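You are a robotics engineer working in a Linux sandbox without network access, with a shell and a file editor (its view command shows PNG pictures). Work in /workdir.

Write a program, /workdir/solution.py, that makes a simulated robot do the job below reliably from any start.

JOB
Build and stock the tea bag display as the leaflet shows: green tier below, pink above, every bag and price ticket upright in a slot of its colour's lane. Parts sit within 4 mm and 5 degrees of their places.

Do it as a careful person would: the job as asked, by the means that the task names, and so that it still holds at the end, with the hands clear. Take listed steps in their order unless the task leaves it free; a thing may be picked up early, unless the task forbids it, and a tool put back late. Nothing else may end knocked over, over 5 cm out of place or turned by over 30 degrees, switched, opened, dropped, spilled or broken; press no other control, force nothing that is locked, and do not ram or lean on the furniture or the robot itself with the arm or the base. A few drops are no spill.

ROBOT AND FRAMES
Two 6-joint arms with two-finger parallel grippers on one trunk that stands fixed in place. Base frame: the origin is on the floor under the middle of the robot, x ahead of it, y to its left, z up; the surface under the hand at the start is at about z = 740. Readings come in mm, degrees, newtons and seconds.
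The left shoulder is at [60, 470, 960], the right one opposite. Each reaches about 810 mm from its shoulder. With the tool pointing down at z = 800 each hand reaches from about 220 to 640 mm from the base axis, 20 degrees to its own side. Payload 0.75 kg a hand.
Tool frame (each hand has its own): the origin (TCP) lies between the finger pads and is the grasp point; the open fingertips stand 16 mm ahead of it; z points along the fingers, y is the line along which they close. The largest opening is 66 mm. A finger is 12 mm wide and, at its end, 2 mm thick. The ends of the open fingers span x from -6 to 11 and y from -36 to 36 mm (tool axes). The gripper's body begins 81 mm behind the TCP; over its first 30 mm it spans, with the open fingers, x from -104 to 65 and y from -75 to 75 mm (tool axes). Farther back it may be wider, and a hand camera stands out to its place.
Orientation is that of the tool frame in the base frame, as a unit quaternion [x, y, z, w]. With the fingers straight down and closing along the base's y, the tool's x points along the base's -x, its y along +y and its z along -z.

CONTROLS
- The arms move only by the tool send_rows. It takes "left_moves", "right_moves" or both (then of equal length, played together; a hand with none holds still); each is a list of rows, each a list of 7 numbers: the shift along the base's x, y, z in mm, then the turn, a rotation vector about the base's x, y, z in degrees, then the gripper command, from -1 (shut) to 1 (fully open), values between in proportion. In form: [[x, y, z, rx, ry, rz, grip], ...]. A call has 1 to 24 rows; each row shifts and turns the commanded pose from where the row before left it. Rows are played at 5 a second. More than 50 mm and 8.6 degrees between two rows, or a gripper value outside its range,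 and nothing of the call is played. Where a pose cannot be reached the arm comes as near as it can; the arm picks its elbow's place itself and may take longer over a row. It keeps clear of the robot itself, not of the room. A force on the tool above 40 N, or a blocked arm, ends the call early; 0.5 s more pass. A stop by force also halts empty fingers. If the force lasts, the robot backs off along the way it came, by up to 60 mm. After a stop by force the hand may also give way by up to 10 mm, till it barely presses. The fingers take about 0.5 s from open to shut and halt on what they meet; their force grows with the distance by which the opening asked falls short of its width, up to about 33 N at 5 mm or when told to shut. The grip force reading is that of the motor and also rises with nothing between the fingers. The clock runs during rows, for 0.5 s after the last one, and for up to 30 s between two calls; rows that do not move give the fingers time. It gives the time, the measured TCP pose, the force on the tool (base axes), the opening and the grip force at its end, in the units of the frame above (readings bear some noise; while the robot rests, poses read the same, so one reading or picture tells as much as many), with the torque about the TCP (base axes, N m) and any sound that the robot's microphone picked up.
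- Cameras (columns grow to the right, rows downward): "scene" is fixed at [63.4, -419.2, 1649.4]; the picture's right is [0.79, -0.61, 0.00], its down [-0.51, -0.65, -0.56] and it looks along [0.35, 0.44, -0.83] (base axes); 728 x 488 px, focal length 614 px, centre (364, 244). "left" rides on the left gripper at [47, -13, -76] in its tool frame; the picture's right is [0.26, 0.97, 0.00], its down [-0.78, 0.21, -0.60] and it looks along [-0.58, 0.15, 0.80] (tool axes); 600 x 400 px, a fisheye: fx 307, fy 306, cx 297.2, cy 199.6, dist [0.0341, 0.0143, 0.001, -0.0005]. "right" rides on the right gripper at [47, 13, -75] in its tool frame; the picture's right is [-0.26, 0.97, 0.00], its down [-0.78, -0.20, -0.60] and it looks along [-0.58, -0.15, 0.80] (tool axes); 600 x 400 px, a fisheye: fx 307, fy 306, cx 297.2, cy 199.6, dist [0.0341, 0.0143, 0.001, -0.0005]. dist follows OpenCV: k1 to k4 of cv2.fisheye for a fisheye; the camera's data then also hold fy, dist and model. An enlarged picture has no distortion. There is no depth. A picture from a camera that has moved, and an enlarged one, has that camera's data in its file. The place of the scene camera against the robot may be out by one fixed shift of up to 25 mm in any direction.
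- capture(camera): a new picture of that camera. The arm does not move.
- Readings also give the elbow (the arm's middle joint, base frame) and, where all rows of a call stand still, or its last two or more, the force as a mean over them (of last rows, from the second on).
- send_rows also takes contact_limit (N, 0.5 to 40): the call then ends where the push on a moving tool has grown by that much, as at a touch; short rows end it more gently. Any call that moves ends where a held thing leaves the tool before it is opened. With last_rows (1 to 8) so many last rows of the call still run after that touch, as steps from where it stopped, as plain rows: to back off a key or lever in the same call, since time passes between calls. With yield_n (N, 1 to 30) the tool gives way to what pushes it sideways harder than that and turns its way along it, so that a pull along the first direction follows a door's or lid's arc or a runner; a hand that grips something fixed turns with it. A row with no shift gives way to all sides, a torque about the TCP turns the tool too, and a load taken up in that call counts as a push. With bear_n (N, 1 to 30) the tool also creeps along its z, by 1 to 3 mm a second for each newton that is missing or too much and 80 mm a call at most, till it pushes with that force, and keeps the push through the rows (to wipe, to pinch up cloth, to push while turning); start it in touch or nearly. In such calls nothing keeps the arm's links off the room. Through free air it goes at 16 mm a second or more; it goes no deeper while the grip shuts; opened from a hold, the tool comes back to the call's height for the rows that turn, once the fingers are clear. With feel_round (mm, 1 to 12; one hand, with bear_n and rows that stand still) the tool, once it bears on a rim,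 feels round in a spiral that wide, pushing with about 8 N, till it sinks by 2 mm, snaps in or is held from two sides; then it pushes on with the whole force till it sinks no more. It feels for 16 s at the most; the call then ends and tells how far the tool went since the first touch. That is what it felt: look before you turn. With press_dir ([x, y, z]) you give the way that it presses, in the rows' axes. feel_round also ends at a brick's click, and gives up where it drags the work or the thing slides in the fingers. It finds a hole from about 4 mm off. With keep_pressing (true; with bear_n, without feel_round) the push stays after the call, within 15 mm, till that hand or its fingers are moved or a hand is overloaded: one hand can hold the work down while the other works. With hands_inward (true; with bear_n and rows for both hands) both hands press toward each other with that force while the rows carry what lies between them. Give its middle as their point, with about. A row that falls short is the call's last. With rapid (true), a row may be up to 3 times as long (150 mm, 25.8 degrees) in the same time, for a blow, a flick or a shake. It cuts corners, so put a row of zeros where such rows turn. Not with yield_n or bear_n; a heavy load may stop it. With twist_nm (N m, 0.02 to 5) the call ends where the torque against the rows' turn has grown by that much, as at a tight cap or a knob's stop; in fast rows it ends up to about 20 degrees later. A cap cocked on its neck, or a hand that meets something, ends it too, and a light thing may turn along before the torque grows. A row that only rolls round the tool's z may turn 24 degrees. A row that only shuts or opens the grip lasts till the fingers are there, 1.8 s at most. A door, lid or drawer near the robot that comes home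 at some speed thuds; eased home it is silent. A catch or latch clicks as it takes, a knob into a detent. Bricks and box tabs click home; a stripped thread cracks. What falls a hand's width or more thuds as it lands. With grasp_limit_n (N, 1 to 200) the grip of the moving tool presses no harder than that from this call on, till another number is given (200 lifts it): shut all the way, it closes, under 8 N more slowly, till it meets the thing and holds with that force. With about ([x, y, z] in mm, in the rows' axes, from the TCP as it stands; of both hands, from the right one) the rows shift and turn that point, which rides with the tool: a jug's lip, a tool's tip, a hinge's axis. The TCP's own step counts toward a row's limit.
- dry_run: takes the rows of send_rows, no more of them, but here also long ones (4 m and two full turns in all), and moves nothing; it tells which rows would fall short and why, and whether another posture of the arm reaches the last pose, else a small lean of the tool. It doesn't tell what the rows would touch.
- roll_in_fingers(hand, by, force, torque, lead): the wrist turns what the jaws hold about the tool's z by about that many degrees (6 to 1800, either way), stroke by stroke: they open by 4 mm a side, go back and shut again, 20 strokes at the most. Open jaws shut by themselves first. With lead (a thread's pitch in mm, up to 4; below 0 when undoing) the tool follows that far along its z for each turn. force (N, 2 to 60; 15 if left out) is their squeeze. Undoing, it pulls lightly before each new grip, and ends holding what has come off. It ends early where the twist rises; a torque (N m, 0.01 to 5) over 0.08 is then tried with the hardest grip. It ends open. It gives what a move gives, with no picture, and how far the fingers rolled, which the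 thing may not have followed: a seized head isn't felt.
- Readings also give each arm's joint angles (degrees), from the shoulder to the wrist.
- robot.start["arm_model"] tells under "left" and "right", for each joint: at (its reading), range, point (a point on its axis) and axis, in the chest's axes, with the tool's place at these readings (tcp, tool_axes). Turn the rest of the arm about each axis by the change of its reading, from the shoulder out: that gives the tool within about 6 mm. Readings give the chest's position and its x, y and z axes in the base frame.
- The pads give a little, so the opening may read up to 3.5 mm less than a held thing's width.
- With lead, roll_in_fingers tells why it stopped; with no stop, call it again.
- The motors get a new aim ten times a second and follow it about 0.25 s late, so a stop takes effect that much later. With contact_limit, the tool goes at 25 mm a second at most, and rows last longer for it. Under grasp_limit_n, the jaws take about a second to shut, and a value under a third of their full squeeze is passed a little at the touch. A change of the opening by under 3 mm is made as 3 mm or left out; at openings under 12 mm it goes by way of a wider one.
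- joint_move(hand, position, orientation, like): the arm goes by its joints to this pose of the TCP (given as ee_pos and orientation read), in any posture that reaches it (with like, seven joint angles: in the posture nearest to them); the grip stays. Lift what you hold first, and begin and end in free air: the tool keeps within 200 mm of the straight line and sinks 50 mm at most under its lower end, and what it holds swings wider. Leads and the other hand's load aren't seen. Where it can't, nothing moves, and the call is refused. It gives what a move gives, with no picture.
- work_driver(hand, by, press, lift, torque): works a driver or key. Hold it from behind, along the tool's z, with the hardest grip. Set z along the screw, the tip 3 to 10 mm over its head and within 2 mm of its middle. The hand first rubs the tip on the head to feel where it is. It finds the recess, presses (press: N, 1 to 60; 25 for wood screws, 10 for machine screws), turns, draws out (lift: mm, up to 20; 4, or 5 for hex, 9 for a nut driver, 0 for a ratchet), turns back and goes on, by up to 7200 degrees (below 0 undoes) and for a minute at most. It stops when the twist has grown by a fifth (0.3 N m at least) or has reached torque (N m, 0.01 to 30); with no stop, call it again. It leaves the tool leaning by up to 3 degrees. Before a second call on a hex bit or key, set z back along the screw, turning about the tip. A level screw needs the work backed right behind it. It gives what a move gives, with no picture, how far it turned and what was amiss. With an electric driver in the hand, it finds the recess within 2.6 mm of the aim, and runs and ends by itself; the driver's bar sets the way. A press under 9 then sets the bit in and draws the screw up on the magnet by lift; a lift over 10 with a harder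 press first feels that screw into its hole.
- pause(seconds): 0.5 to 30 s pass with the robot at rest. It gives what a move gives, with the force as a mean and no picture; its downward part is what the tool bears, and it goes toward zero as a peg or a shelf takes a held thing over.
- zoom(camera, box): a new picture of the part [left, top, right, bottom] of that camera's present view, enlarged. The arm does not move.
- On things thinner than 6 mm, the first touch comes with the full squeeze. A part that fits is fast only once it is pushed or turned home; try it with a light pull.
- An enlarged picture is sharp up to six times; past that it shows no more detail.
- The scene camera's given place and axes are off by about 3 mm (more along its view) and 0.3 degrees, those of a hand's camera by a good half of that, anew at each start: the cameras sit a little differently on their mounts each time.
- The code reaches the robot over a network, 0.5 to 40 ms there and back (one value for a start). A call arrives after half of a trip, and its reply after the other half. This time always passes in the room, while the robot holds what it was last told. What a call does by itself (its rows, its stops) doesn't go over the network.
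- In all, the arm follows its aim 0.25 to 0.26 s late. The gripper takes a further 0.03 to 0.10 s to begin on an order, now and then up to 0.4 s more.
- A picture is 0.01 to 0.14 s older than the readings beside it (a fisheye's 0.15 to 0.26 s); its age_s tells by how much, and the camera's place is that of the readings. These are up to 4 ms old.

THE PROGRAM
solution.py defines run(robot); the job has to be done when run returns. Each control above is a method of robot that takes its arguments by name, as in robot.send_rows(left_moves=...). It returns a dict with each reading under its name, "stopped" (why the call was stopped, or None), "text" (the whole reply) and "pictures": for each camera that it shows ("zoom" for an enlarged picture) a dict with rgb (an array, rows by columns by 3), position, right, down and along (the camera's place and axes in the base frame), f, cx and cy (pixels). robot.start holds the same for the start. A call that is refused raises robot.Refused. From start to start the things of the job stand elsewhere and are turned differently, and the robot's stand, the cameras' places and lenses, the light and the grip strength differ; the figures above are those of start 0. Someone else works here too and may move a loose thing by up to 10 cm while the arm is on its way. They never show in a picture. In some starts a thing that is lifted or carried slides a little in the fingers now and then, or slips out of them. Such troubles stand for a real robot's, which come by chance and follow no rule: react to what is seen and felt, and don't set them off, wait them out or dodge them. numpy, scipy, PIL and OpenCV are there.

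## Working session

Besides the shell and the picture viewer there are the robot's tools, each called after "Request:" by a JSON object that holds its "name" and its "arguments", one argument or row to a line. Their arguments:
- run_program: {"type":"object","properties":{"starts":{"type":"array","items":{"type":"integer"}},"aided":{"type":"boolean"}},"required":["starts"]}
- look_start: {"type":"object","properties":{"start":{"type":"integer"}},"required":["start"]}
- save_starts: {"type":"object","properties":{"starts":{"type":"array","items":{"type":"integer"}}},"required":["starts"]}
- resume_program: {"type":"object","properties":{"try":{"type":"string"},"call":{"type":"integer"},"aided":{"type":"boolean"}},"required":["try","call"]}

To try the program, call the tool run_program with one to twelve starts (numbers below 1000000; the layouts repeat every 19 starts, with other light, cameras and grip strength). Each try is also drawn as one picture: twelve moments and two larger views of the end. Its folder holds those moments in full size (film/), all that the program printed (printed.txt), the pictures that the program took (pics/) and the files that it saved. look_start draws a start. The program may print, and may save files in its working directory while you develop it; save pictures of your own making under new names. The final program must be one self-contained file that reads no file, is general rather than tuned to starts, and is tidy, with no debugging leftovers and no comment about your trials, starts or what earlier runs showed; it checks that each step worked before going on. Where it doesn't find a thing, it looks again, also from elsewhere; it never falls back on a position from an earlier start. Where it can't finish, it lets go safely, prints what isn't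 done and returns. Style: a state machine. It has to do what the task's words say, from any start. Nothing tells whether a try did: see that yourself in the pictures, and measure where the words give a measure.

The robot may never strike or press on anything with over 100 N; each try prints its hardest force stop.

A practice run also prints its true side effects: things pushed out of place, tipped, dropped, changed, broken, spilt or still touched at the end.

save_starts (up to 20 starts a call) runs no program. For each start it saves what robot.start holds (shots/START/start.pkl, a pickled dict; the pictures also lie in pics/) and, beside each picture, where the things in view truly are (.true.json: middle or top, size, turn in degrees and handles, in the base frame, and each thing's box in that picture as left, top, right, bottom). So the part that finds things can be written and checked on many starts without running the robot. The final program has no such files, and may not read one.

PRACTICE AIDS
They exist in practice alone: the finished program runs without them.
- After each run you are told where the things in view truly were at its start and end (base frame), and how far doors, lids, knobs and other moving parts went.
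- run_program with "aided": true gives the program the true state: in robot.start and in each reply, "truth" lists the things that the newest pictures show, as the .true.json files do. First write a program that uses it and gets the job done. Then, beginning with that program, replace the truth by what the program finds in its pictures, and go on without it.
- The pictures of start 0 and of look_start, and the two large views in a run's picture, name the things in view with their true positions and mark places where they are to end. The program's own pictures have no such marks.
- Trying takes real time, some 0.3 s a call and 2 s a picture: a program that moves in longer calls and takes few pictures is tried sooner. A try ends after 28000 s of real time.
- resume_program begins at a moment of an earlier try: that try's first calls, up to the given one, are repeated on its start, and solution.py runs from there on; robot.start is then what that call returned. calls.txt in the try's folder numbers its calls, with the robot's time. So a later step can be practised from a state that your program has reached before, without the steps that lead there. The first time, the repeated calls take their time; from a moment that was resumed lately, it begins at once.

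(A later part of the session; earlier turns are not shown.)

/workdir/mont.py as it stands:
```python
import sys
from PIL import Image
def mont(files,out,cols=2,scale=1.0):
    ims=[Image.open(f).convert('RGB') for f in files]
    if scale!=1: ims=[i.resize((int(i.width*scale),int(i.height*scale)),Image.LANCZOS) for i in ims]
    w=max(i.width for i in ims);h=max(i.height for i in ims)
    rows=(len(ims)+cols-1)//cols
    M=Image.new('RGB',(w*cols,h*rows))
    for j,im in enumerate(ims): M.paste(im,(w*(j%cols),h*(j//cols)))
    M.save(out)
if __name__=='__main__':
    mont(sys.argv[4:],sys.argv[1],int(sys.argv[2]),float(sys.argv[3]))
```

View /workdir/pics/a.png

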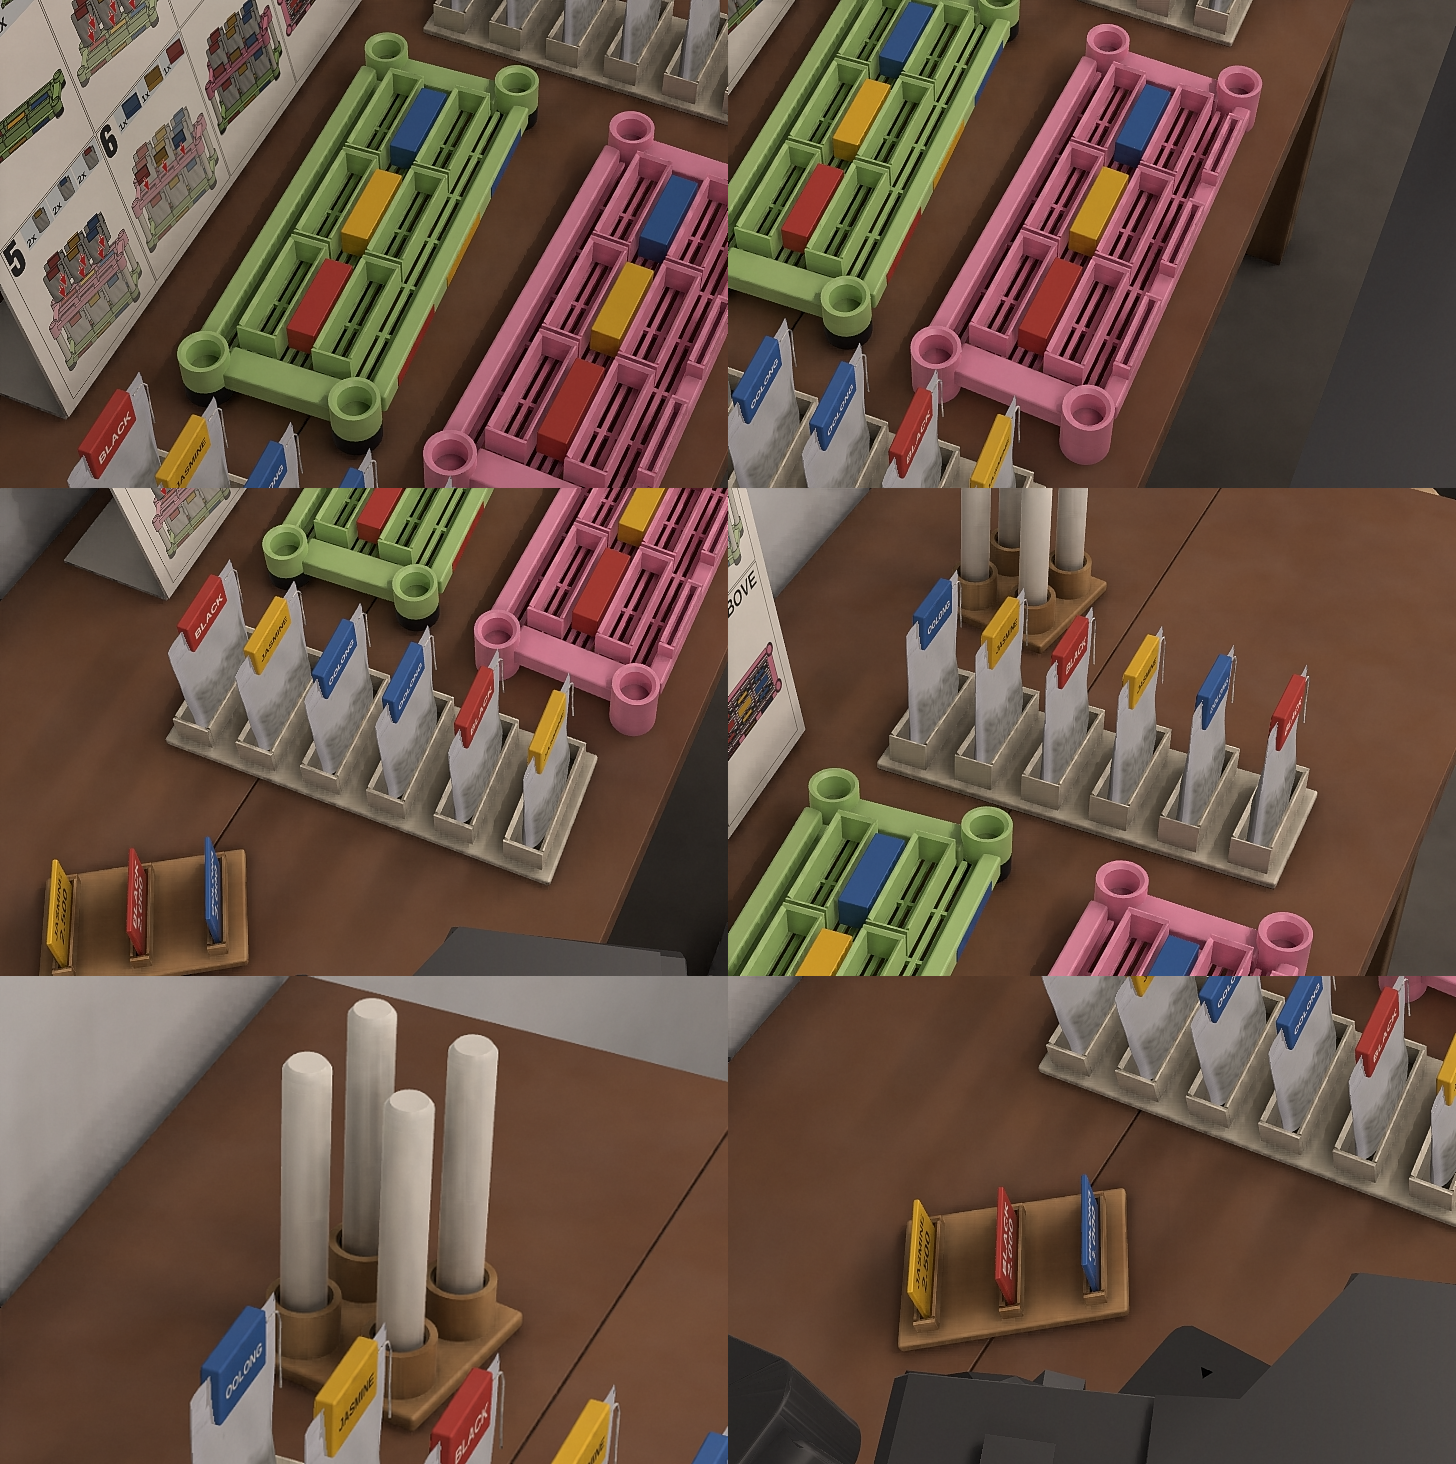

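```bash
cd /workdir; cat > solution.py <<'E'
import numpy as np, json, pickle
from scipy.spatial.transform import Rotation as Rot
D=np.array([[-1,0,0],[0,1,0],[0,0,-1.]])
def ry(a): return Rot.from_euler('y',a,degrees=True).as_matrix()
def rz(a): return Rot.from_euler('z',a,degrees=True).as_matrix()
def rx(a): return Rot.from_euler('x',a,degrees=True).as_matrix()
def run(robot):
    st=robot.start; log=[]
    cmd={h:[np.array(st[h+'_ee_pos']),Rot.from_quat(st[h+'_orientation'])] for h in('left','right')}
    last={}
    def go(h,p,R,g=1):
        p0,R0=cmd[h]; R=Rot.from_matrix(R); d=np.array(p)-p0; w=(R*R0.inv()).as_rotvec(degrees=True)
        n=int(max(np.ceil(np.linalg.norm(d)/30),np.ceil(np.linalg.norm(w)/7),1))
        rows=[[*(d/n),*(w/n),g]]*n+[[0,0,0,0,0,0,g]]*2
        for i in range(0,len(rows),24): r=robot.send_rows(**{h+'_moves':rows[i:i+24]})
        cmd[h]=[np.array(p,float),R]
        extra=[l for l in r['text'].split('\n') if not l.startswith(('left','right','chest','time'))]
        print(h,p,(np.array(r[h+'_ee_pos'])-p).round(1),(Rot.from_quat(r[h+'_orientation'])*R.inv()).as_rotvec(degrees=True).round(1),r[h+'_ft_force'],r['stopped'],r['time_s'],extra)
        last['r']={k:v for k,v in r.items() if k!='pictures'}; last['cmd']=(h,np.array(p),R.as_matrix())
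        log.append(('move',dict(last)))
        return r
    def cap(c):
        r=robot.capture(camera=c); log.append(('pic',c,r['pictures'][c],dict(last))); return r['pictures'][c]
    def zoom(c,b):
        r=robot.zoom(camera=c,box=b); log.append(('zoom',c,r['pictures']['zoom'],dict(last)))
    p=st['pictures']['scene']
    def zs(P,rad):
        d=np.array(P)-p['position']; z=d@p['along']
        u=np.array([p['cx']+p['f']*(d@p['right'])/z,p['cy']+p['f']*(d@p['down'])/z]); h=rad*p['f']/z
        b=[u[0]-1.49*h,u[1]-h,u[0]+1.49*h,u[1]+h]
        zoom('scene',[int(max(b[0],0)),int(max(b[1],0)),int(min(b[2],728)),int(min(b[3],488))])
    print(robot.dry_run(right_moves=[[200,150,-140,0,0,0,1]])['text'])
    go('right',[250,-560,1100],D)
    z=np.array([0.79,-0.613,0]); z/=np.linalg.norm(z)
    v=np.array([0.345,0.445,-0.826]); v-=z*(v@z); v/=np.linalg.norm(v)
    P=np.array([420,-30,1050])
    R1=np.column_stack([v,np.cross(z,v),z])
    go('left',[380,100,1050],Rot.from_rotvec(np.array([-0.613,-0.79,0])*45,degrees=True).as_matrix()@D)
    go('left',P,R1); zs(P-z*90,120)
    go('left',P,R1,-1); zs(P-z*90,120)
    go('left',P,R1@rz(-90),-1); zs(P-z*90,120)
    go('left',P,R1@rz(-90),-0.3); zs(P-z*90,120)
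    go('left',P,R1,-0.3); zs(P-z*90,120)
    go('left',[380,100,1050],Rot.from_rotvec(np.array([-0.613,-0.79,0])*45,degrees=True).as_matrix()@D)
    # close-ups
    for P,R in (([400,120,900],ry(15)@D),([350,120,860],D),([400,60,880],rx(-15)@rz(-90)@D),([400,170,900],rz(-90)@D),([360,300,920],rz(-90)@D),([450,310,920],rz(-90)@D),([450,310,920],D),([530,430,860],D),([530,430,860],rz(-90)@D)):
        if P[1]==300: go('left',[380,200,960],rz(-90)@D)
        if P[1]==430: go('left',[530,430,930],R)
        go('left',P,R); cap('left'); zoom('left',[150,0,450,250])
    go('left',[400,480,1000],D)
    pickle.dump(log,open('log.pkl','wb'))
E
```

```text
(no output)
```

Request:
{"name": "run_program", "arguments": {
  "starts": [0]
}}

```text
start 0: the program ran to its end; ended at 53 s after 45 calls; force stops 0; side effects: none; picture: runs/005_start0/film.png
truly, at the start (base frame, mm): green rack tier middle [539.0, 53.0, 761.0], turned -88.0 degrees; pink rack tier middle [365.0, 39.0, 761.0], turned -91.0 degrees; yellow-tagged tea bag middle [355.0, 312.0, 799.0], turned -90.0 degrees; red-tagged tea bag middle [401.0, 312.0, 799.0], turned -90.0 degrees; blue-tagged tea bag middle [447.0, 312.0, 799.0], turned -90.0 degrees; blue-tagged tea bag middle [493.0, 312.0, 799.0], turned -90.0 degrees; yellow-tagged tea bag middle [539.0, 312.0, 799.0], turned -90.0 degrees; red-tagged tea bag middle [585.0, 312.0, 799.0], turned -90.0 degrees; red-tagged tea bag middle [310.0, -192.0, 799.0], turned -91.0 degrees; blue-tagged tea bag middle [356.0, -193.0, 799.0], turned -91.0 degrees; yellow-tagged tea bag middle [402.0, -193.0, 799.0], turned -91.0 degrees; red-tagged tea bag middle [448.0, -194.0, 799.0], turned -91.0 degrees; yellow-tagged tea bag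 middle [494.0, -195.0, 799.0], turned -91.0 degrees; blue-tagged tea bag middle [540.0, -195.0, 799.0], turned -91.0 degrees; rack post middle [378.0, -319.0, 815.0], turned -58.0 degrees; rack post middle [418.0, -294.0, 815.0], turned -58.0 degrees
truly, at the end (base frame, mm): green rack tier middle [539.0, 53.0, 761.0], turned -88.0 degrees; pink rack tier middle [365.0, 39.0, 761.0], turned -91.0 degrees; yellow-tagged tea bag middle [355.0, 312.0, 799.0], turned -90.0 degrees; red-tagged tea bag middle [401.0, 312.0, 799.0], turned -90.0 degrees; blue-tagged tea bag middle [447.0, 312.0, 799.0], turned -90.0 degrees; blue-tagged tea bag middle [493.0, 312.0, 799.0], turned -90.0 degrees; yellow-tagged tea bag middle [539.0, 312.0, 799.0], turned -90.0 degrees; red-tagged tea bag middle [585.0, 312.0, 799.0], turned -90.0 degrees; red-tagged tea bag middle [310.0, -192.0, 799.0], turned -91.0 degrees; blue-tagged tea bag middle [356.0, -193.0, 799.0], turned -91.0 degrees; yellow-tagged tea bag middle [402.0, -193.0, 799.0], turned -91.0 degrees; red-tagged tea bag middle [448.0, -194.0, 799.0], turned -91.0 degrees; yellow-tagged tea bag middle [494.0, -195.0, 799.0], turned -91.0 degrees; blue-tagged tea bag middle [540.0, -195.0, 799.0], turned -91.0 degrees; rack post middle [378.0, -319.0, 815.0], turned -58.0 degrees; rack post middle [418.0, -294.0, 815.0], turned -58.0 degrees
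right hand would fall short: row 1 (row 1: the arm is stretched; short by 143.0 mm and 0.0 degrees; no clear posture reaches the last pose from here)
right [250, -560, 1100] [-0.1  0.8  2.8] [1.5 0.3 0. ] [-2.6, 2.8, -4.1] None 4.2 []
left [380, 100, 1050] [ 2.7  0.5 -6.4] [ 0.6  0.1 -0.2] [5.5, -6.1, 1.4] None 6.5 []
left [ 420  -30 1050] [-3.3 -1.4 -5.8] [ 1.5  1.1 -1.9] [-3.4, 6.0, 2.0] None 9.8 []
left [ 420  -30 1050] [-1.8 -1.  -5.1] [ 1.1  1.1 -1.4] [-4.8, 6.8, -0.3] None 11.3 []
left [ 420  -30 1050] [ 2.1  2.6 -4.7] [ 23.3 -17.2  -0.1] [-2.7, 5.8, 0.9] None 13.8 []
left [ 420  -30 1050] [ 1.7  2.3 -5.1] [ 23.3 -17.   -0.3] [0.3, 0.0, -1.0] None 15.6 []
left [ 420  -30 1050] [ -1.4  -1.2 -10. ] [ 23.4 -15.8  -1.8] [1.2, -2.4, -1.9] None 19.1 []
left [380, 100, 1050] [-3.4 -3.6 -7.5] [ 15.8 -10.9 -20.5] [2.2, -3.7, -2.4] None 22.4 []
left [400, 120, 900] [-3.8  2.2 -0.2] [ -7.3   0.6 -26.8] [-9.5, 7.5, -1.1] None 25.1 []
left [350, 120, 860] [-2.9  2.7 -6.2] [ -0.1   1.3 -28.1] [6.0, -7.2, -1.4] None 26.7 []
left [400, 60, 880] [-6.2  2.2 -2.2] [  0.6  -5.2 -27.2] [-6.9, 6.5, 0.8] None 30.2 []
left [400, 170, 900] [-4.2  1.2 -5.7] [  0.2   2.5 -27.8] [6.3, -5.7, -2.5] None 32.0 []
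left [380, 200, 960] [-4.8 -1.2 -4.1] [  0.1   2.5 -27.8] [6.0, -6.4, -0.8] None 33.5 []
left [360, 300, 920] [-4.8 -0.9 -1.6] [ -0.2   2.4 -27.7] [5.6, -4.1, -1.2] None 35.2 []
left [450, 310, 920] [-7.3 -1.3 -0.9] [ -0.3   2.3 -27.8] [-6.8, 2.3, -0.9] None 37.0 []
left [450, 310, 920] [-3.6 -1.3 -3.4] [ -0.8   0.9 -28.2] [6.8, -2.7, -1.4] None 40.5 []
left [530, 430, 930] [-4.8  0.6 -1.4] [ -1.3   0.6 -27.7] [-8.9, 0.4, -1.6] None 42.5 []
left [530, 430, 860] [-3.2  0.8  3.4] [ -1.   -0.1 -27.7] [1.8, -0.5, 2.9] None 44.0 []
left [530, 430, 930] [ -5.9   1.8 -12.6] [ -1.1   3.7 -27.2] [0.2, 0.2, -3.6] None 47.5 []
left [530, 430, 860] [-3.5  1.3  5.4] [ -0.7   1.5 -27.1] [0.7, 0.4, 1.9] None 49.0 []
left [400, 480, 1000] [-0.9 -4.7  1.6] [ -1.2   0.3 -28.6] [6.6, 0.4, 0.9] None 52.6 []
```

```bash
cd /workdir; F=(runs/005_start0/pics/*zoom.png); python3 mont.py pics/a.png 2 1 ${F[@]:0:5}; python3 mont.py pics/b.png 3 0.8 ${F[@]:5:9}; python3 -c "
import pickle
L=pickle.load(open('runs/005_start0/log.pkl','rb'))
for l in L:
    if l[0]=='move': print(l[1]['r']['left_joint angles'])
" | head -9
```

```text
[50.9, 12.2, 0.0, 78.5, 0.0, 90.3, 50.7]
[53.4, 0.8, 0.0, 103.3, -19.9, 34.2, 65.2]
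[61.5, 23.2, 0.0, 99.4, -141.8, 37.1, 113.8]
[61.5, 23.3, 0.0, 99.2, -141.3, 37.3, 113.7]
[61.5, 23.7, 0.0, 99.2, -140.4, 39.2, 174.4]
[61.5, 23.7, 0.0, 99.2, -140.3, 39.0, 174.4]
[61.5, 23.7, 0.0, 99.2, -141.0, 37.2, 85.7]
[53.9, 0.9, 0.0, 103.0, -18.4, 34.9, 36.8]
[41.8, 37.7, 0.0, 65.5, 10.3, 88.7, 12.6]
```

View /workdir/pics/a.png

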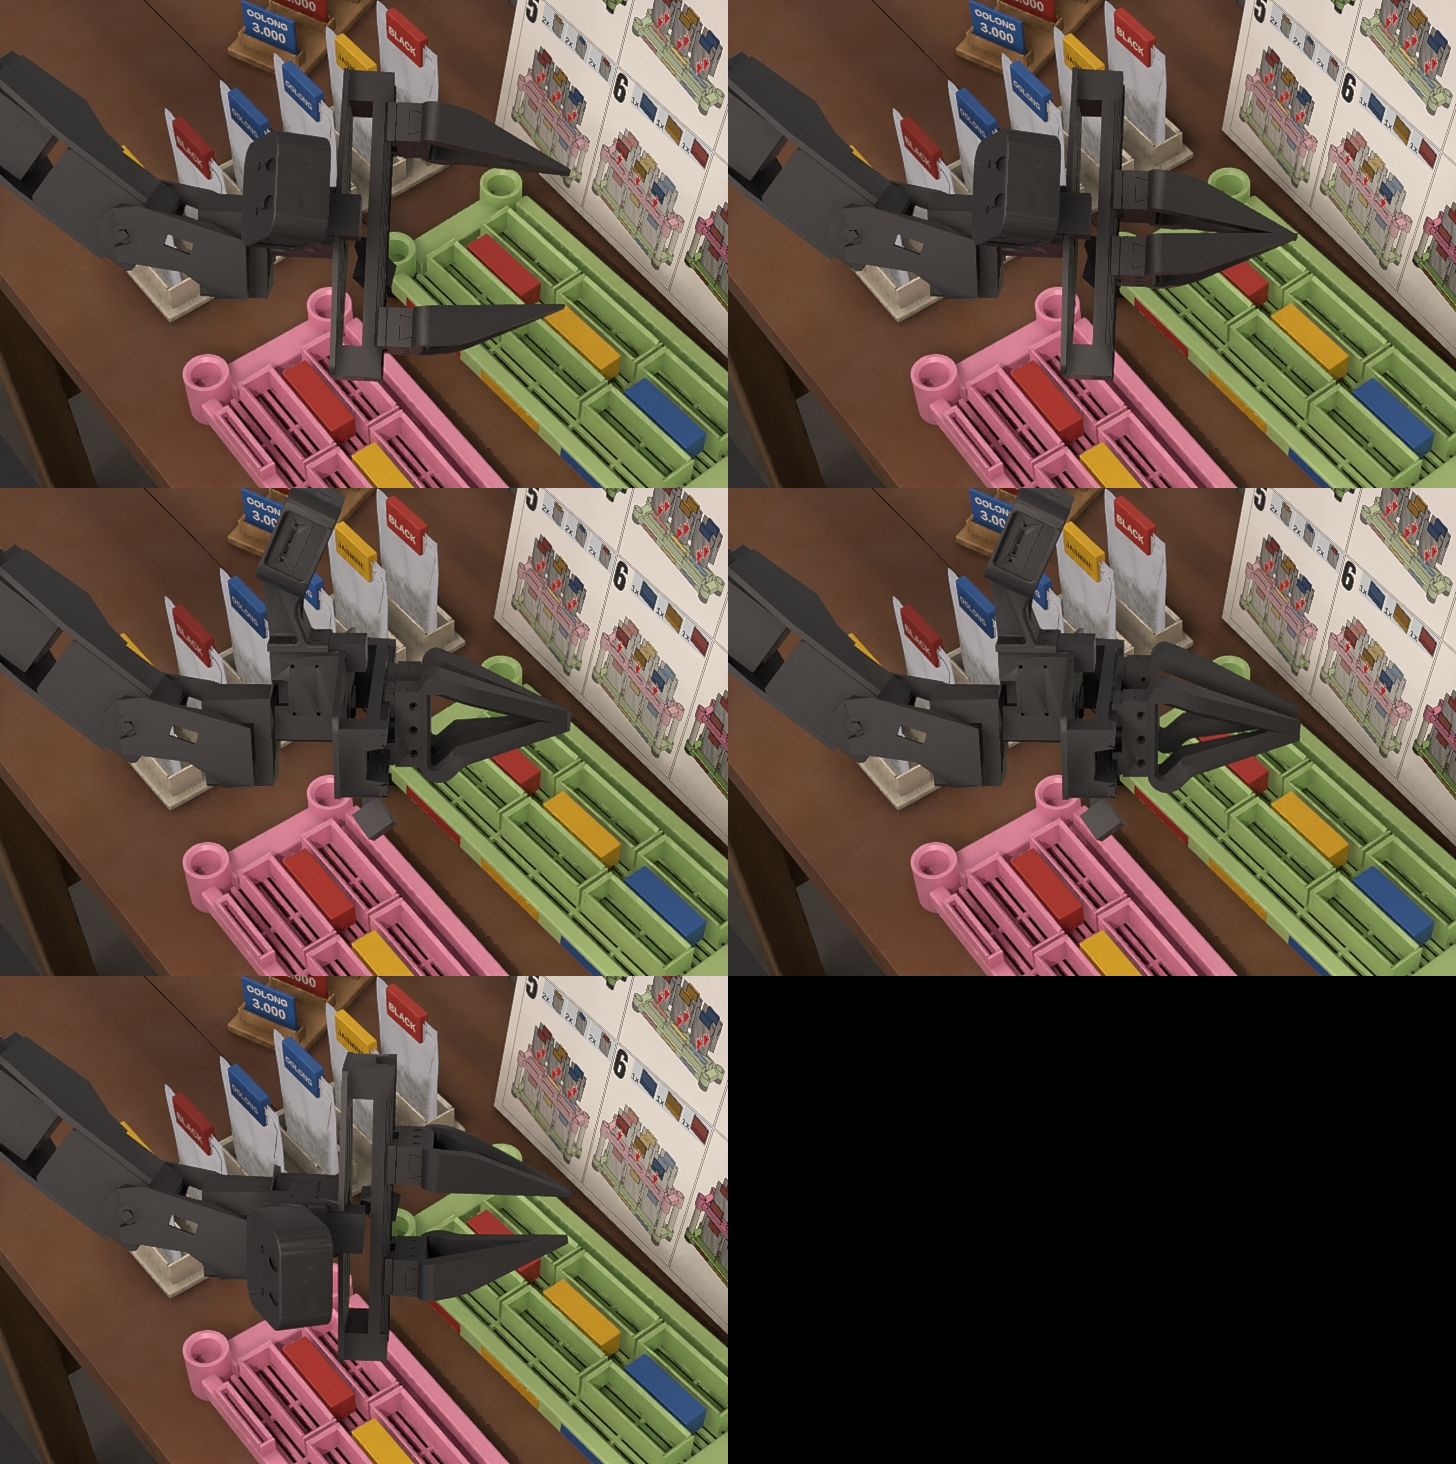

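View /workdir/pics/b.png

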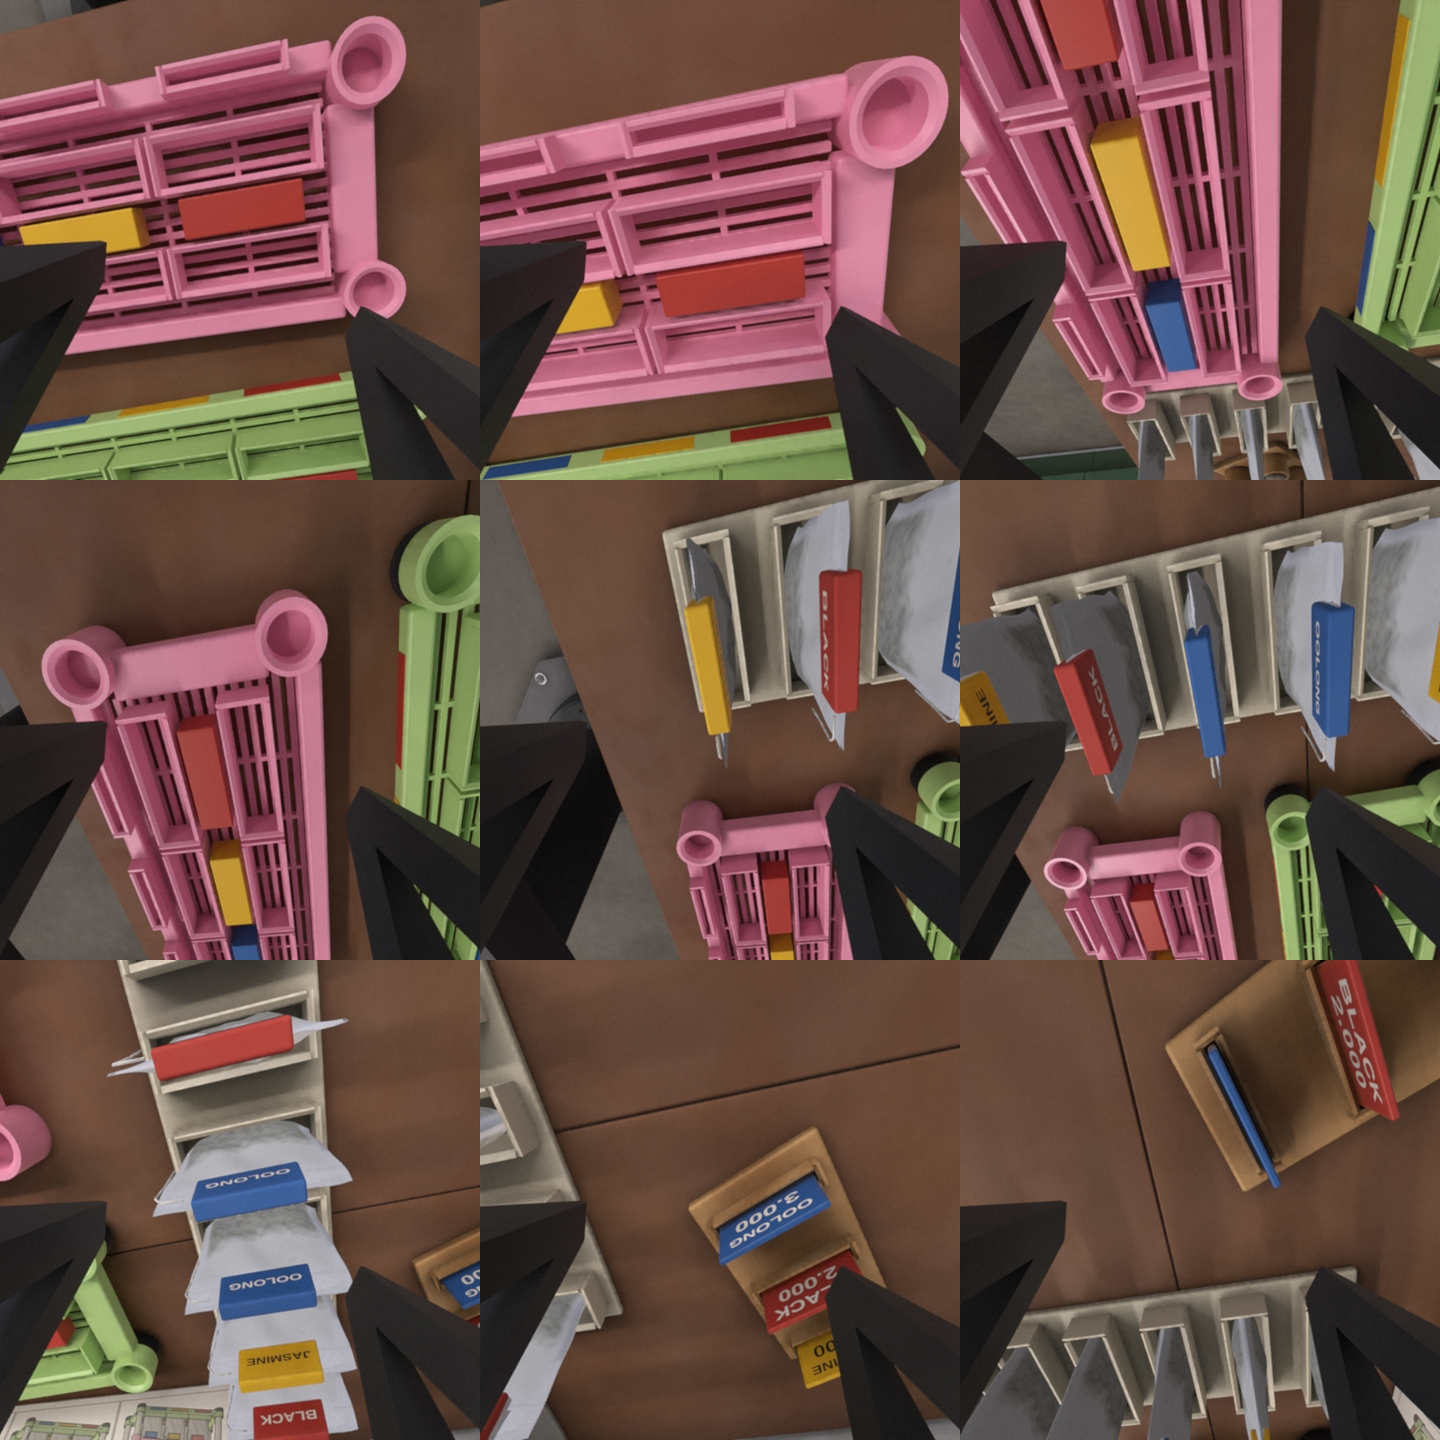

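```bash
cd /workdir; cat > t_kin.py <<'E'
import pickle,numpy as np
from scipy.spatial.transform import Rotation as Rot
for s in (0,5,9):
    st=pickle.load(open(f'shots/{s}/start.pkl','rb'))
    for h in('left','right'):
        m=st['arm_model'][h]; P=np.array(m['point']); a=np.array(m['at'])
        print(s,h,st['chest position'],P[1],np.linalg.norm(P[3]-P[1]).round(2),np.linalg.norm(P[5]-P[3]).round(2),np.linalg.norm(np.array(m['tcp'])-P[5]).round(2),
          'up',(np.degrees(np.arctan2(np.hypot(*(P[3]-P[1])[:2]),(P[3]-P[1])[2]))-a[1]).round(2),'fore',(np.degrees(np.arctan2(np.hypot(*(P[5]-P[3])[:2]),(P[5]-P[3])[2]))-a[1]-a[3]).round(2),
          (np.array(m['tool_axes'])@(np.array(m['tcp'])-P[5])).round(2), st[h+'_ee_pos'])
st=pickle.load(open('shots/0/start.pkl','rb'))
def fk(h,q):
    m=st['arm_model'][h]; R=np.array(m['tool_axes']).T; p=np.array(m['tcp'])
    for i in (6,5,4,3,1,0):
        Q=Rot.from_rotvec(np.array(m['axis'][i])/np.linalg.norm(m['axis'][i])*(q[i]-m['at'][i]),degrees=True).as_matrix()
        p=Q@(p-m['point'][i])+m['point'][i]; R=Q@R
    return p+st['chest position'],R
for l in pickle.load(open('runs/005_start0/log.pkl','rb'))[::3]:
    r=l[-1]['r']; p,R=fk('left',r['left_joint angles'])
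    print((p-r['left_ee_pos']).round(1),(Rot.from_matrix(R)*Rot.from_quat(r['left_orientation']).inv()).as_rotvec(degrees=True).round(2))
for s in range(19):
    st=pickle.load(open(f'shots/{s}/start.pkl','rb')); p=st['pictures']
    R=Rot.from_quat(st['left_orientation']).as_matrix()
    print(s,p['scene']['position'],p['scene']['f'],p['scene']['rgb'].shape[:2],p['scene'].get('dist'),'|',p['left']['f'],p['left'].get('model'),(R.T@(p['left']['position']-st['left_ee_pos'])).round(1),(R.T@p['left']['along']).round(2),st['chest position'],st['arm_model']['left']['point'][1])
E
python3 t_kin.py
```

```text
0 left [0.1, -0.0, 960.0] [ 60. 470.   0.] 305.87 300.03 199.75 up 11.23 fore 0.0 [9.0000e-02 8.0000e-02 1.9976e+02] [322.9, 146.1, 1037.9]
0 right [0.1, -0.0, 960.0] [  60. -470.    0.] 305.9 299.97 199.75 up 11.22 fore -0.0 [ 6.0000e-02 -1.0000e-02  1.9976e+02] [336.0, -105.7, 999.4]
5 left [0.0, -0.1, 960.3] [ 60. 470.   0.] 305.87 300.01 199.75 up 11.23 fore -0.01 [ 1.4000e-01 -3.0000e-02  1.9975e+02] [329.2, 128.4, 1037.4]
5 right [0.0, -0.1, 960.3] [  60. -470.    0.] 305.87 300.01 199.75 up 11.21 fore 0.0 [ 6.0000e-02 -1.0000e-02  1.9975e+02] [323.5, -141.4, 1011.6]
9 left [-0.2, 0.1, 960.0] [ 60. 470.   0.] 305.9 299.92 199.75 up 11.24 fore 0.0 [3.0000e-02 2.0000e-02 1.9975e+02] [310.9, 169.2, 1043.1]
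9 right [-0.2, 0.1, 960.0] [  60. -470.    0.] 305.81 299.99 199.75 up 11.23 fore -0.01 [8.0000e-02 1.0000e-02 1.9976e+02] [337.6, -100.1, 1018.8]
[ 0.6  0.3 -0.3] [0.09 0.01 0.08]
[0.4 0.2 0.5] [-0.05 -0.11  0.06]
[-0.2  0.1  0.2] [-0.05  0.04 -0.  ]
[ 0.1  0.2 -0.1] [0.03 0.01 0.09]
[ 0.5  0.2 -0.1] [0.04 0.1  0.05]
[-0.3 -0.2  0.3] [-0.01  0.02 -0.05]
[-0.  -0.1  0.1] [ 0.04 -0.04 -0.  ]
[-0.1  0.  -0.5] [-0.04  0.1   0.14]
[-0.1 -0.6  0.1] [-0.07 -0.02 -0.06]
[ 0.1 -0.2  0.2] [-0.04 -0.1  -0.02]
[0.1 0.2 0.4] [-0.07 -0.07  0.03]
[-0.1  0.2 -0.4] [ 0.05  0.15 -0.15]
[0.4 0.6 0.1] [ 0.03 -0.01  0.07]
[ 0.  -0.2  0.2] [-0.06 -0.05  0.04]
[ 0.1 -0.6 -0. ] [-0.08  0.08 -0.08]
0 [  63.4 -419.2 1649.4] 614.2 (488, 728) None | 307.0 fisheye [ 47.7 -13.  -75.8] [-0.58  0.15  0.8 ] [0.1, -0.0, 960.0] [60.0, 470.0, 0.0]
1 [ 166.9  559.1 1574.9] 473.5 (488, 728) None | 307.0 fisheye [ 47.2 -11.8 -75.9] [-0.58  0.15  0.8 ] [-0.1, 0.2, 960.0] [60.0, 470.0, 0.0]
2 [-237.  -751.1 1661.1] 670.4 (488, 728) None | 307.0 fisheye [ 46.9 -11.9 -76. ] [-0.58  0.15  0.8 ] [0.1, 0.1, 960.0] [60.0, 470.0, 0.0]
3 [  34.5  708.6 1827.8] 644.2 (488, 728) None | 307.0 fisheye [ 47.8 -12.3 -75.9] [-0.58  0.15  0.8 ] [0.0, -0.1, 960.1] [60.0, 470.0, 0.0]
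4 [ -142.1 -1071.6  2127.4] 670.4 (488, 728) None | 307.0 fisheye [ 46.4 -12.3 -75.9] [-0.58  0.15  0.8 ] [-0.0, 0.0, 959.9] [60.0, 470.0, 0.0]
5 [-248.7 -882.6 2129.7] 670.4 (488, 728) None | 307.0 fisheye [ 47.8 -12.8 -75.9] [-0.58  0.15  0.8 ] [0.0, -0.1, 960.3] [60.0, 470.0, 0.0]
6 [-294.3  883.5 2027.9] 670.4 (488, 728) None | 307.0 fisheye [ 47.2 -13.2 -75.7] [-0.58  0.15  0.8 ] [-0.3, 0.1, 960.0] [60.0, 470.0, 0.0]
7 [  79.6 -670.7 1868.3] 670.4 (488, 728) None | 307.0 fisheye [ 47.2 -11.9 -75.8] [-0.58  0.15  0.8 ] [0.3, 0.1, 959.9] [60.0, 470.0, 0.0]
8 [ 256.9  690.1 1439.8] 443.6 (488, 728) None | 307.0 fisheye [ 46.6 -12.2 -75.8] [-0.58  0.15  0.8 ] [-0.0, 0.1, 959.9] [60.0, 470.0, 0.0]
9 [-471.1  970.1 1938.9] 670.4 (488, 728) None | 307.0 fisheye [ 47.6 -12.6 -75.5] [-0.58  0.16  0.8 ] [-0.2, 0.1, 960.0] [60.0, 470.0, 0.0]
10 [ 221.9 -742.  1451.7] 629.8 (488, 728) None | 307.0 fisheye [ 46.8 -11.9 -76.1] [-0.58  0.15  0.8 ] [-0.2, -0.2, 959.8] [60.0, 470.0, 0.0]
11 [ -78.1  694.  1844.4] 670.4 (488, 728) None | 307.0 fisheye [ 47.1 -13.1 -75.8] [-0.58  0.15  0.8 ] [0.0, -0.1, 960.1] [60.0, 470.0, 0.0]
12 [  40.8  364.7 1683.6] 532.6 (488, 728) None | 307.0 fisheye [ 46.5 -12.1 -75.8] [-0.58  0.15  0.8 ] [-0.2, 0.1, 960.2] [60.0, 470.0, 0.0]
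13 [ 137.9 -767.8 1364.1] 607.2 (488, 728) None | 307.0 fisheye [ 47.4 -12.2 -75.8] [-0.58  0.15  0.8 ] [-0.1, -0.1, 959.9] [60.0, 470.0, 0.0]
14 [ -663.8 -1269.4  1801.5] 670.4 (488, 728) None | 307.0 fisheye [ 46.2 -11.9 -75.8] [-0.58  0.15  0.8 ] [0.0, -0.1, 960.0] [60.0, 470.0, 0.0]
15 [  25.  -763.7 1431.7] 670.4 (488, 728) None | 307.0 fisheye [ 47.5 -12.  -75.9] [-0.58  0.15  0.8 ] [-0.1, 0.0, 959.8] [60.0, 470.0, 0.0]
16 [  68.5 -780.2 1831. ] 670.4 (488, 728) None | 307.0 fisheye [ 47.  -12.1 -75.6] [-0.58  0.15  0.8 ] [-0.1, -0.0, 959.9] [60.0, 470.0, 0.0]
17 [ 199.3  821.  1485.2] 535.0 (488, 728) None | 307.0 fisheye [ 47.6 -12.8 -75.6] [-0.58  0.15  0.8 ] [0.0, 0.0, 959.9] [60.0, 470.0, 0.0]
18 [ 144.3 -550.2 1653.4] 545.6 (488, 728) None | 307.0 fisheye [ 46.6 -12.9 -75.6] [-0.57  0.15  0.8 ] [-0.0, -0.0, 959.9] [60.0, 470.0, 0.0]
```

```bash
cd /workdir; mkdir -p src; cat > src/a_base.py <<'E'
"""Builds and stocks the two-tier tea bag display with a two-armed robot."""
import cv2
import numpy as np
from scipy.optimize import least_squares
from scipy.spatial.transform import Rotation

UP = np.array([0.0, 0.0, 1.0])
HANDS = ("left", "right")


# ---------------------------------------------------------------- poses

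def turn(axis, degrees):
    return Rotation.from_euler(axis, degrees, degrees=True).as_matrix()


def from_rotvec(degrees):
    return Rotation.from_rotvec(degrees, degrees=True).as_matrix()


def rotvec(rot):
    return Rotation.from_matrix(rot).as_rotvec(degrees=True)


def pose(place=(0, 0, 0), rot=None):
    out = np.eye(4)
    out[:3, 3] = place
    if rot is not None:
        out[:3, :3] = rot
    return out


def flat_pose(x, y, z, yaw):
    return pose((x, y, z), turn("z", yaw))


def inverse(a):
    return pose(-a[:3, :3].T @ a[:3, 3], a[:3, :3].T)


def apply(a, points):
    return np.asarray(points, float) @ a[:3, :3].T + a[:3, 3]


def shifted(a, by):
    return pose(a[:3, 3] + np.asarray(by, float), a[:3, :3])


def gap(a, b):
    """Shift (mm) and turn (degrees) that lead from pose a to pose b, in base axes."""
    return np.r_[b[:3, 3] - a[:3, 3], rotvec(b[:3, :3] @ a[:3, :3].T)]


def moved(a, step):
    return pose(a[:3, 3] + step[:3], from_rotvec(step[3:]) @ a[:3, :3])


def yaw_of(a):
    return float(np.degrees(np.arctan2(a[1, 0] - a[0, 1], a[0, 0] + a[1, 1])))


def lean_of(a):
    return float(np.degrees(np.arccos(np.clip(a[2, 2], -1, 1))))


def norm(v):
    return float(np.linalg.norm(v))


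def unit(v):
    return np.asarray(v, float) / norm(v)
E
cat > dev.py <<'E'
import json,pickle,glob,sys,numpy as np,cv2
from PIL import Image
def loadpic(f):
    f=f[:-4] if f.endswith('.png') else f
    p=json.load(open(f+'.json')); p={k:(np.array(v) if isinstance(v,list) else v) for k,v in p.items()}
    p['rgb']=np.array(Image.open(f+'.png').convert('RGB')); return p
def save(im,f): Image.fromarray(np.clip(im,0,255).astype(np.uint8)).save(f)
def grid(ims,cols):
    h=max(i.shape[0] for i in ims); w=max(i.shape[1] for i in ims)
    M=np.zeros((h*((len(ims)+cols-1)//cols),w*cols,3),np.uint8)
    for j,i in enumerate(ims): M[h*(j//cols):h*(j//cols)+i.shape[0],w*(j%cols):w*(j%cols)+i.shape[1]]=i
    return M
E
cat > t_rect.py <<'E'
from dev import *
exec(open('src/a_base.py').read())
def proj(p,P,C=np.eye(4)):
    R=np.array([p['right'],p['down'],p['along']]); d=(apply(C,P)-p['position'])@R.T
    return np.stack([p['cx']+p['f']*d[...,0]/d[...,2],p['cy']+p['f']*d[...,1]/d[...,2]],-1)
out=[]
for f,T,uv in (('runs/004_start1/pics/004_zoom',flat_pose(352,-31,740,0),[(1088-728,404),(936-728,344),(1239-728,80),(1108-728,38)]),
               ('runs/002_start0/pics/010_zoom',flat_pose(365,39,740,-1),[(880-728,128),(1008-728,56),(1142-728,452),(1278-728,362)])):
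    p=loadpic(f); S=np.array([[-50,145,43],[50,145,43],[-50,-145,43],[50,-145,43.]])
    r=least_squares(lambda x:np.r_[(proj(p,S,moved(T,x))-uv).ravel(),x[3:5]*3],np.zeros(6)); print(r.x.round(1),r.fun.round(1))
    C=moved(T,r.x); k=4
    V,U=np.meshgrid(np.arange(170*k,-170*k,-1)/k,np.arange(75*k,-75*k,-1)/k)
    m=proj(p,np.stack([U,V,0*U+38],-1),C).astype(np.float32)
    im=cv2.remap(p['rgb'],m[...,0],m[...,1],cv2.INTER_CUBIC); im=np.clip(im*1.4,0,255).astype(np.uint8)
    for v in range(-160,161,10):
        cv2.line(im,((170-v)*k,0),((170-v)*k,8),(255,255,255)); 
        if v%20==0: cv2.putText(im,str(v),((170-v)*k-10,22),0,.4,(255,255,255))
    for u in range(-70,71,10):
        cv2.line(im,(0,(75-u)*k),(8,(75-u)*k),(255,255,255)); cv2.putText(im,str(u),(10,(75-u)*k+4),0,.4,(255,255,255))
    out.append(im)
save(grid(out,1),'pics/a.png')
E
python3 t_rect.py
```

```text
[  6.9 -24.3  -8.   -0.   -0.    0.3] [-0.  -0.   0.  -0.   0.2  0.  -0.2  0.  -0.1 -0. ]
[ 9.1 17.  -6.9 -0.1 -0.1 -0.6] [ 0.3 -0.9 -0.4  0.7  0.3  0.5 -0.2 -0.3 -0.3 -0.2]
```

View /workdir/pics/a.png

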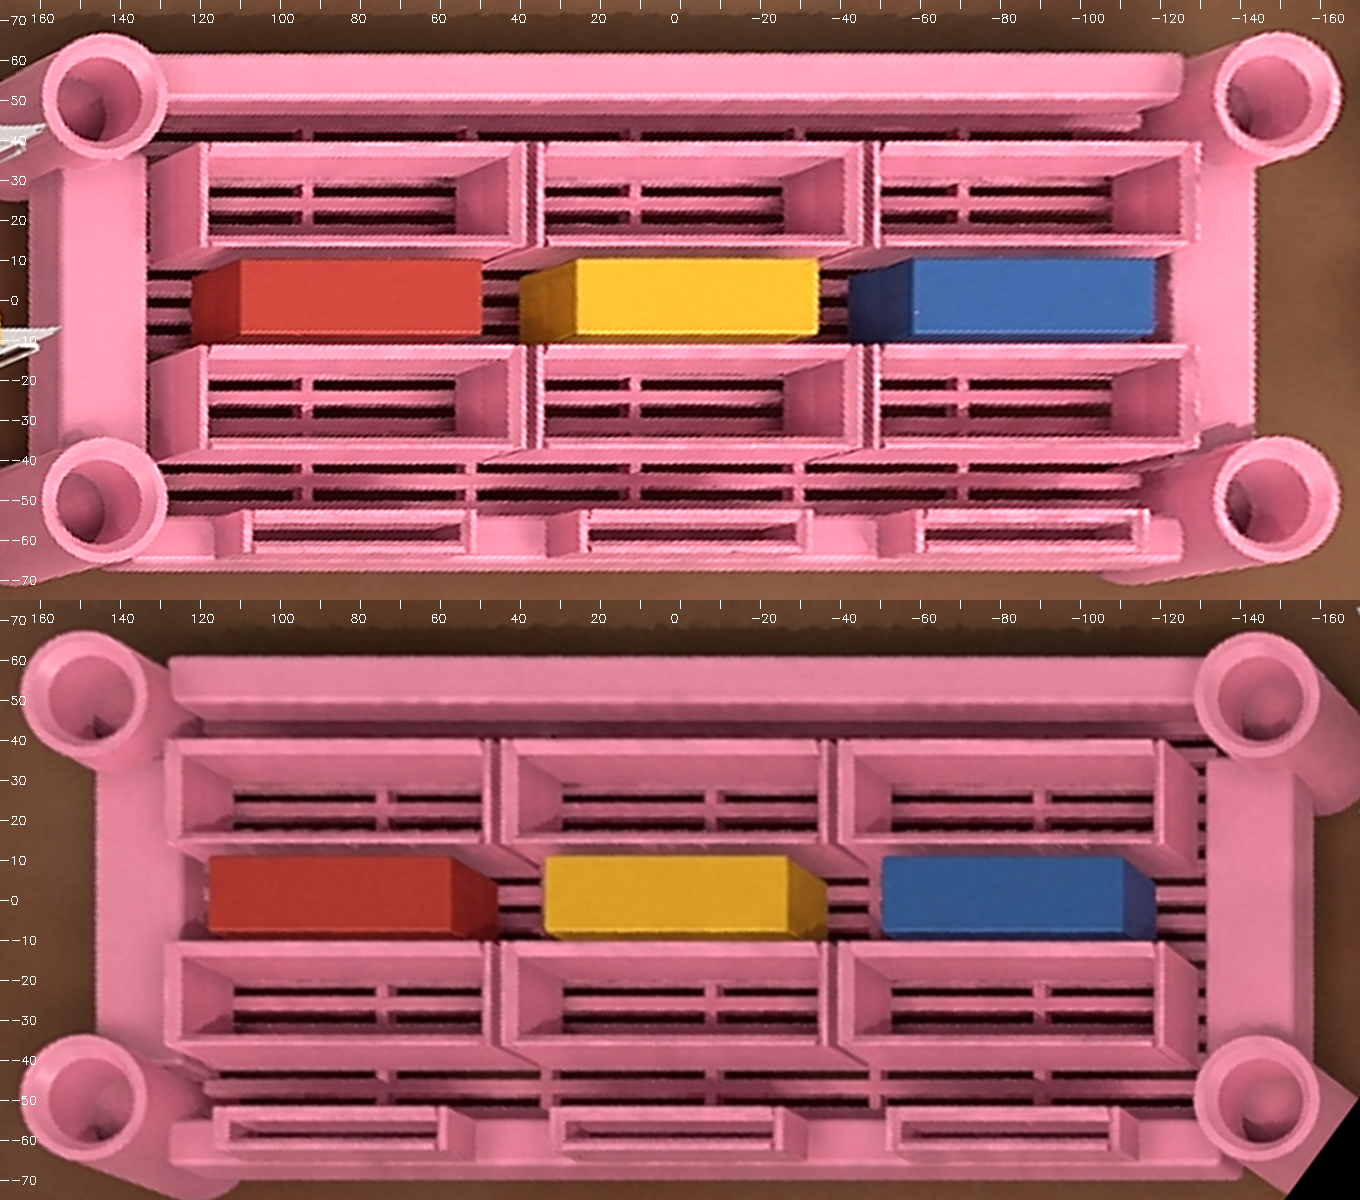

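```bash
cd /workdir
python3 -c "
from dev import *
ims=[cv2.resize(loadpic(f'shots/{i}/pics/000_scene')['rgb'],(364,244),interpolation=cv2.INTER_AREA) for i in range(6,19)]
ims+=[cv2.resize(loadpic(f'shots/{i}/pics/000_'+('left','right')[i%2])['rgb'],(364,244),interpolation=cv2.INTER_AREA) for i in range(1,12)]
save(grid(ims,4),'pics/a.png')"
```

```text
(no output)
```

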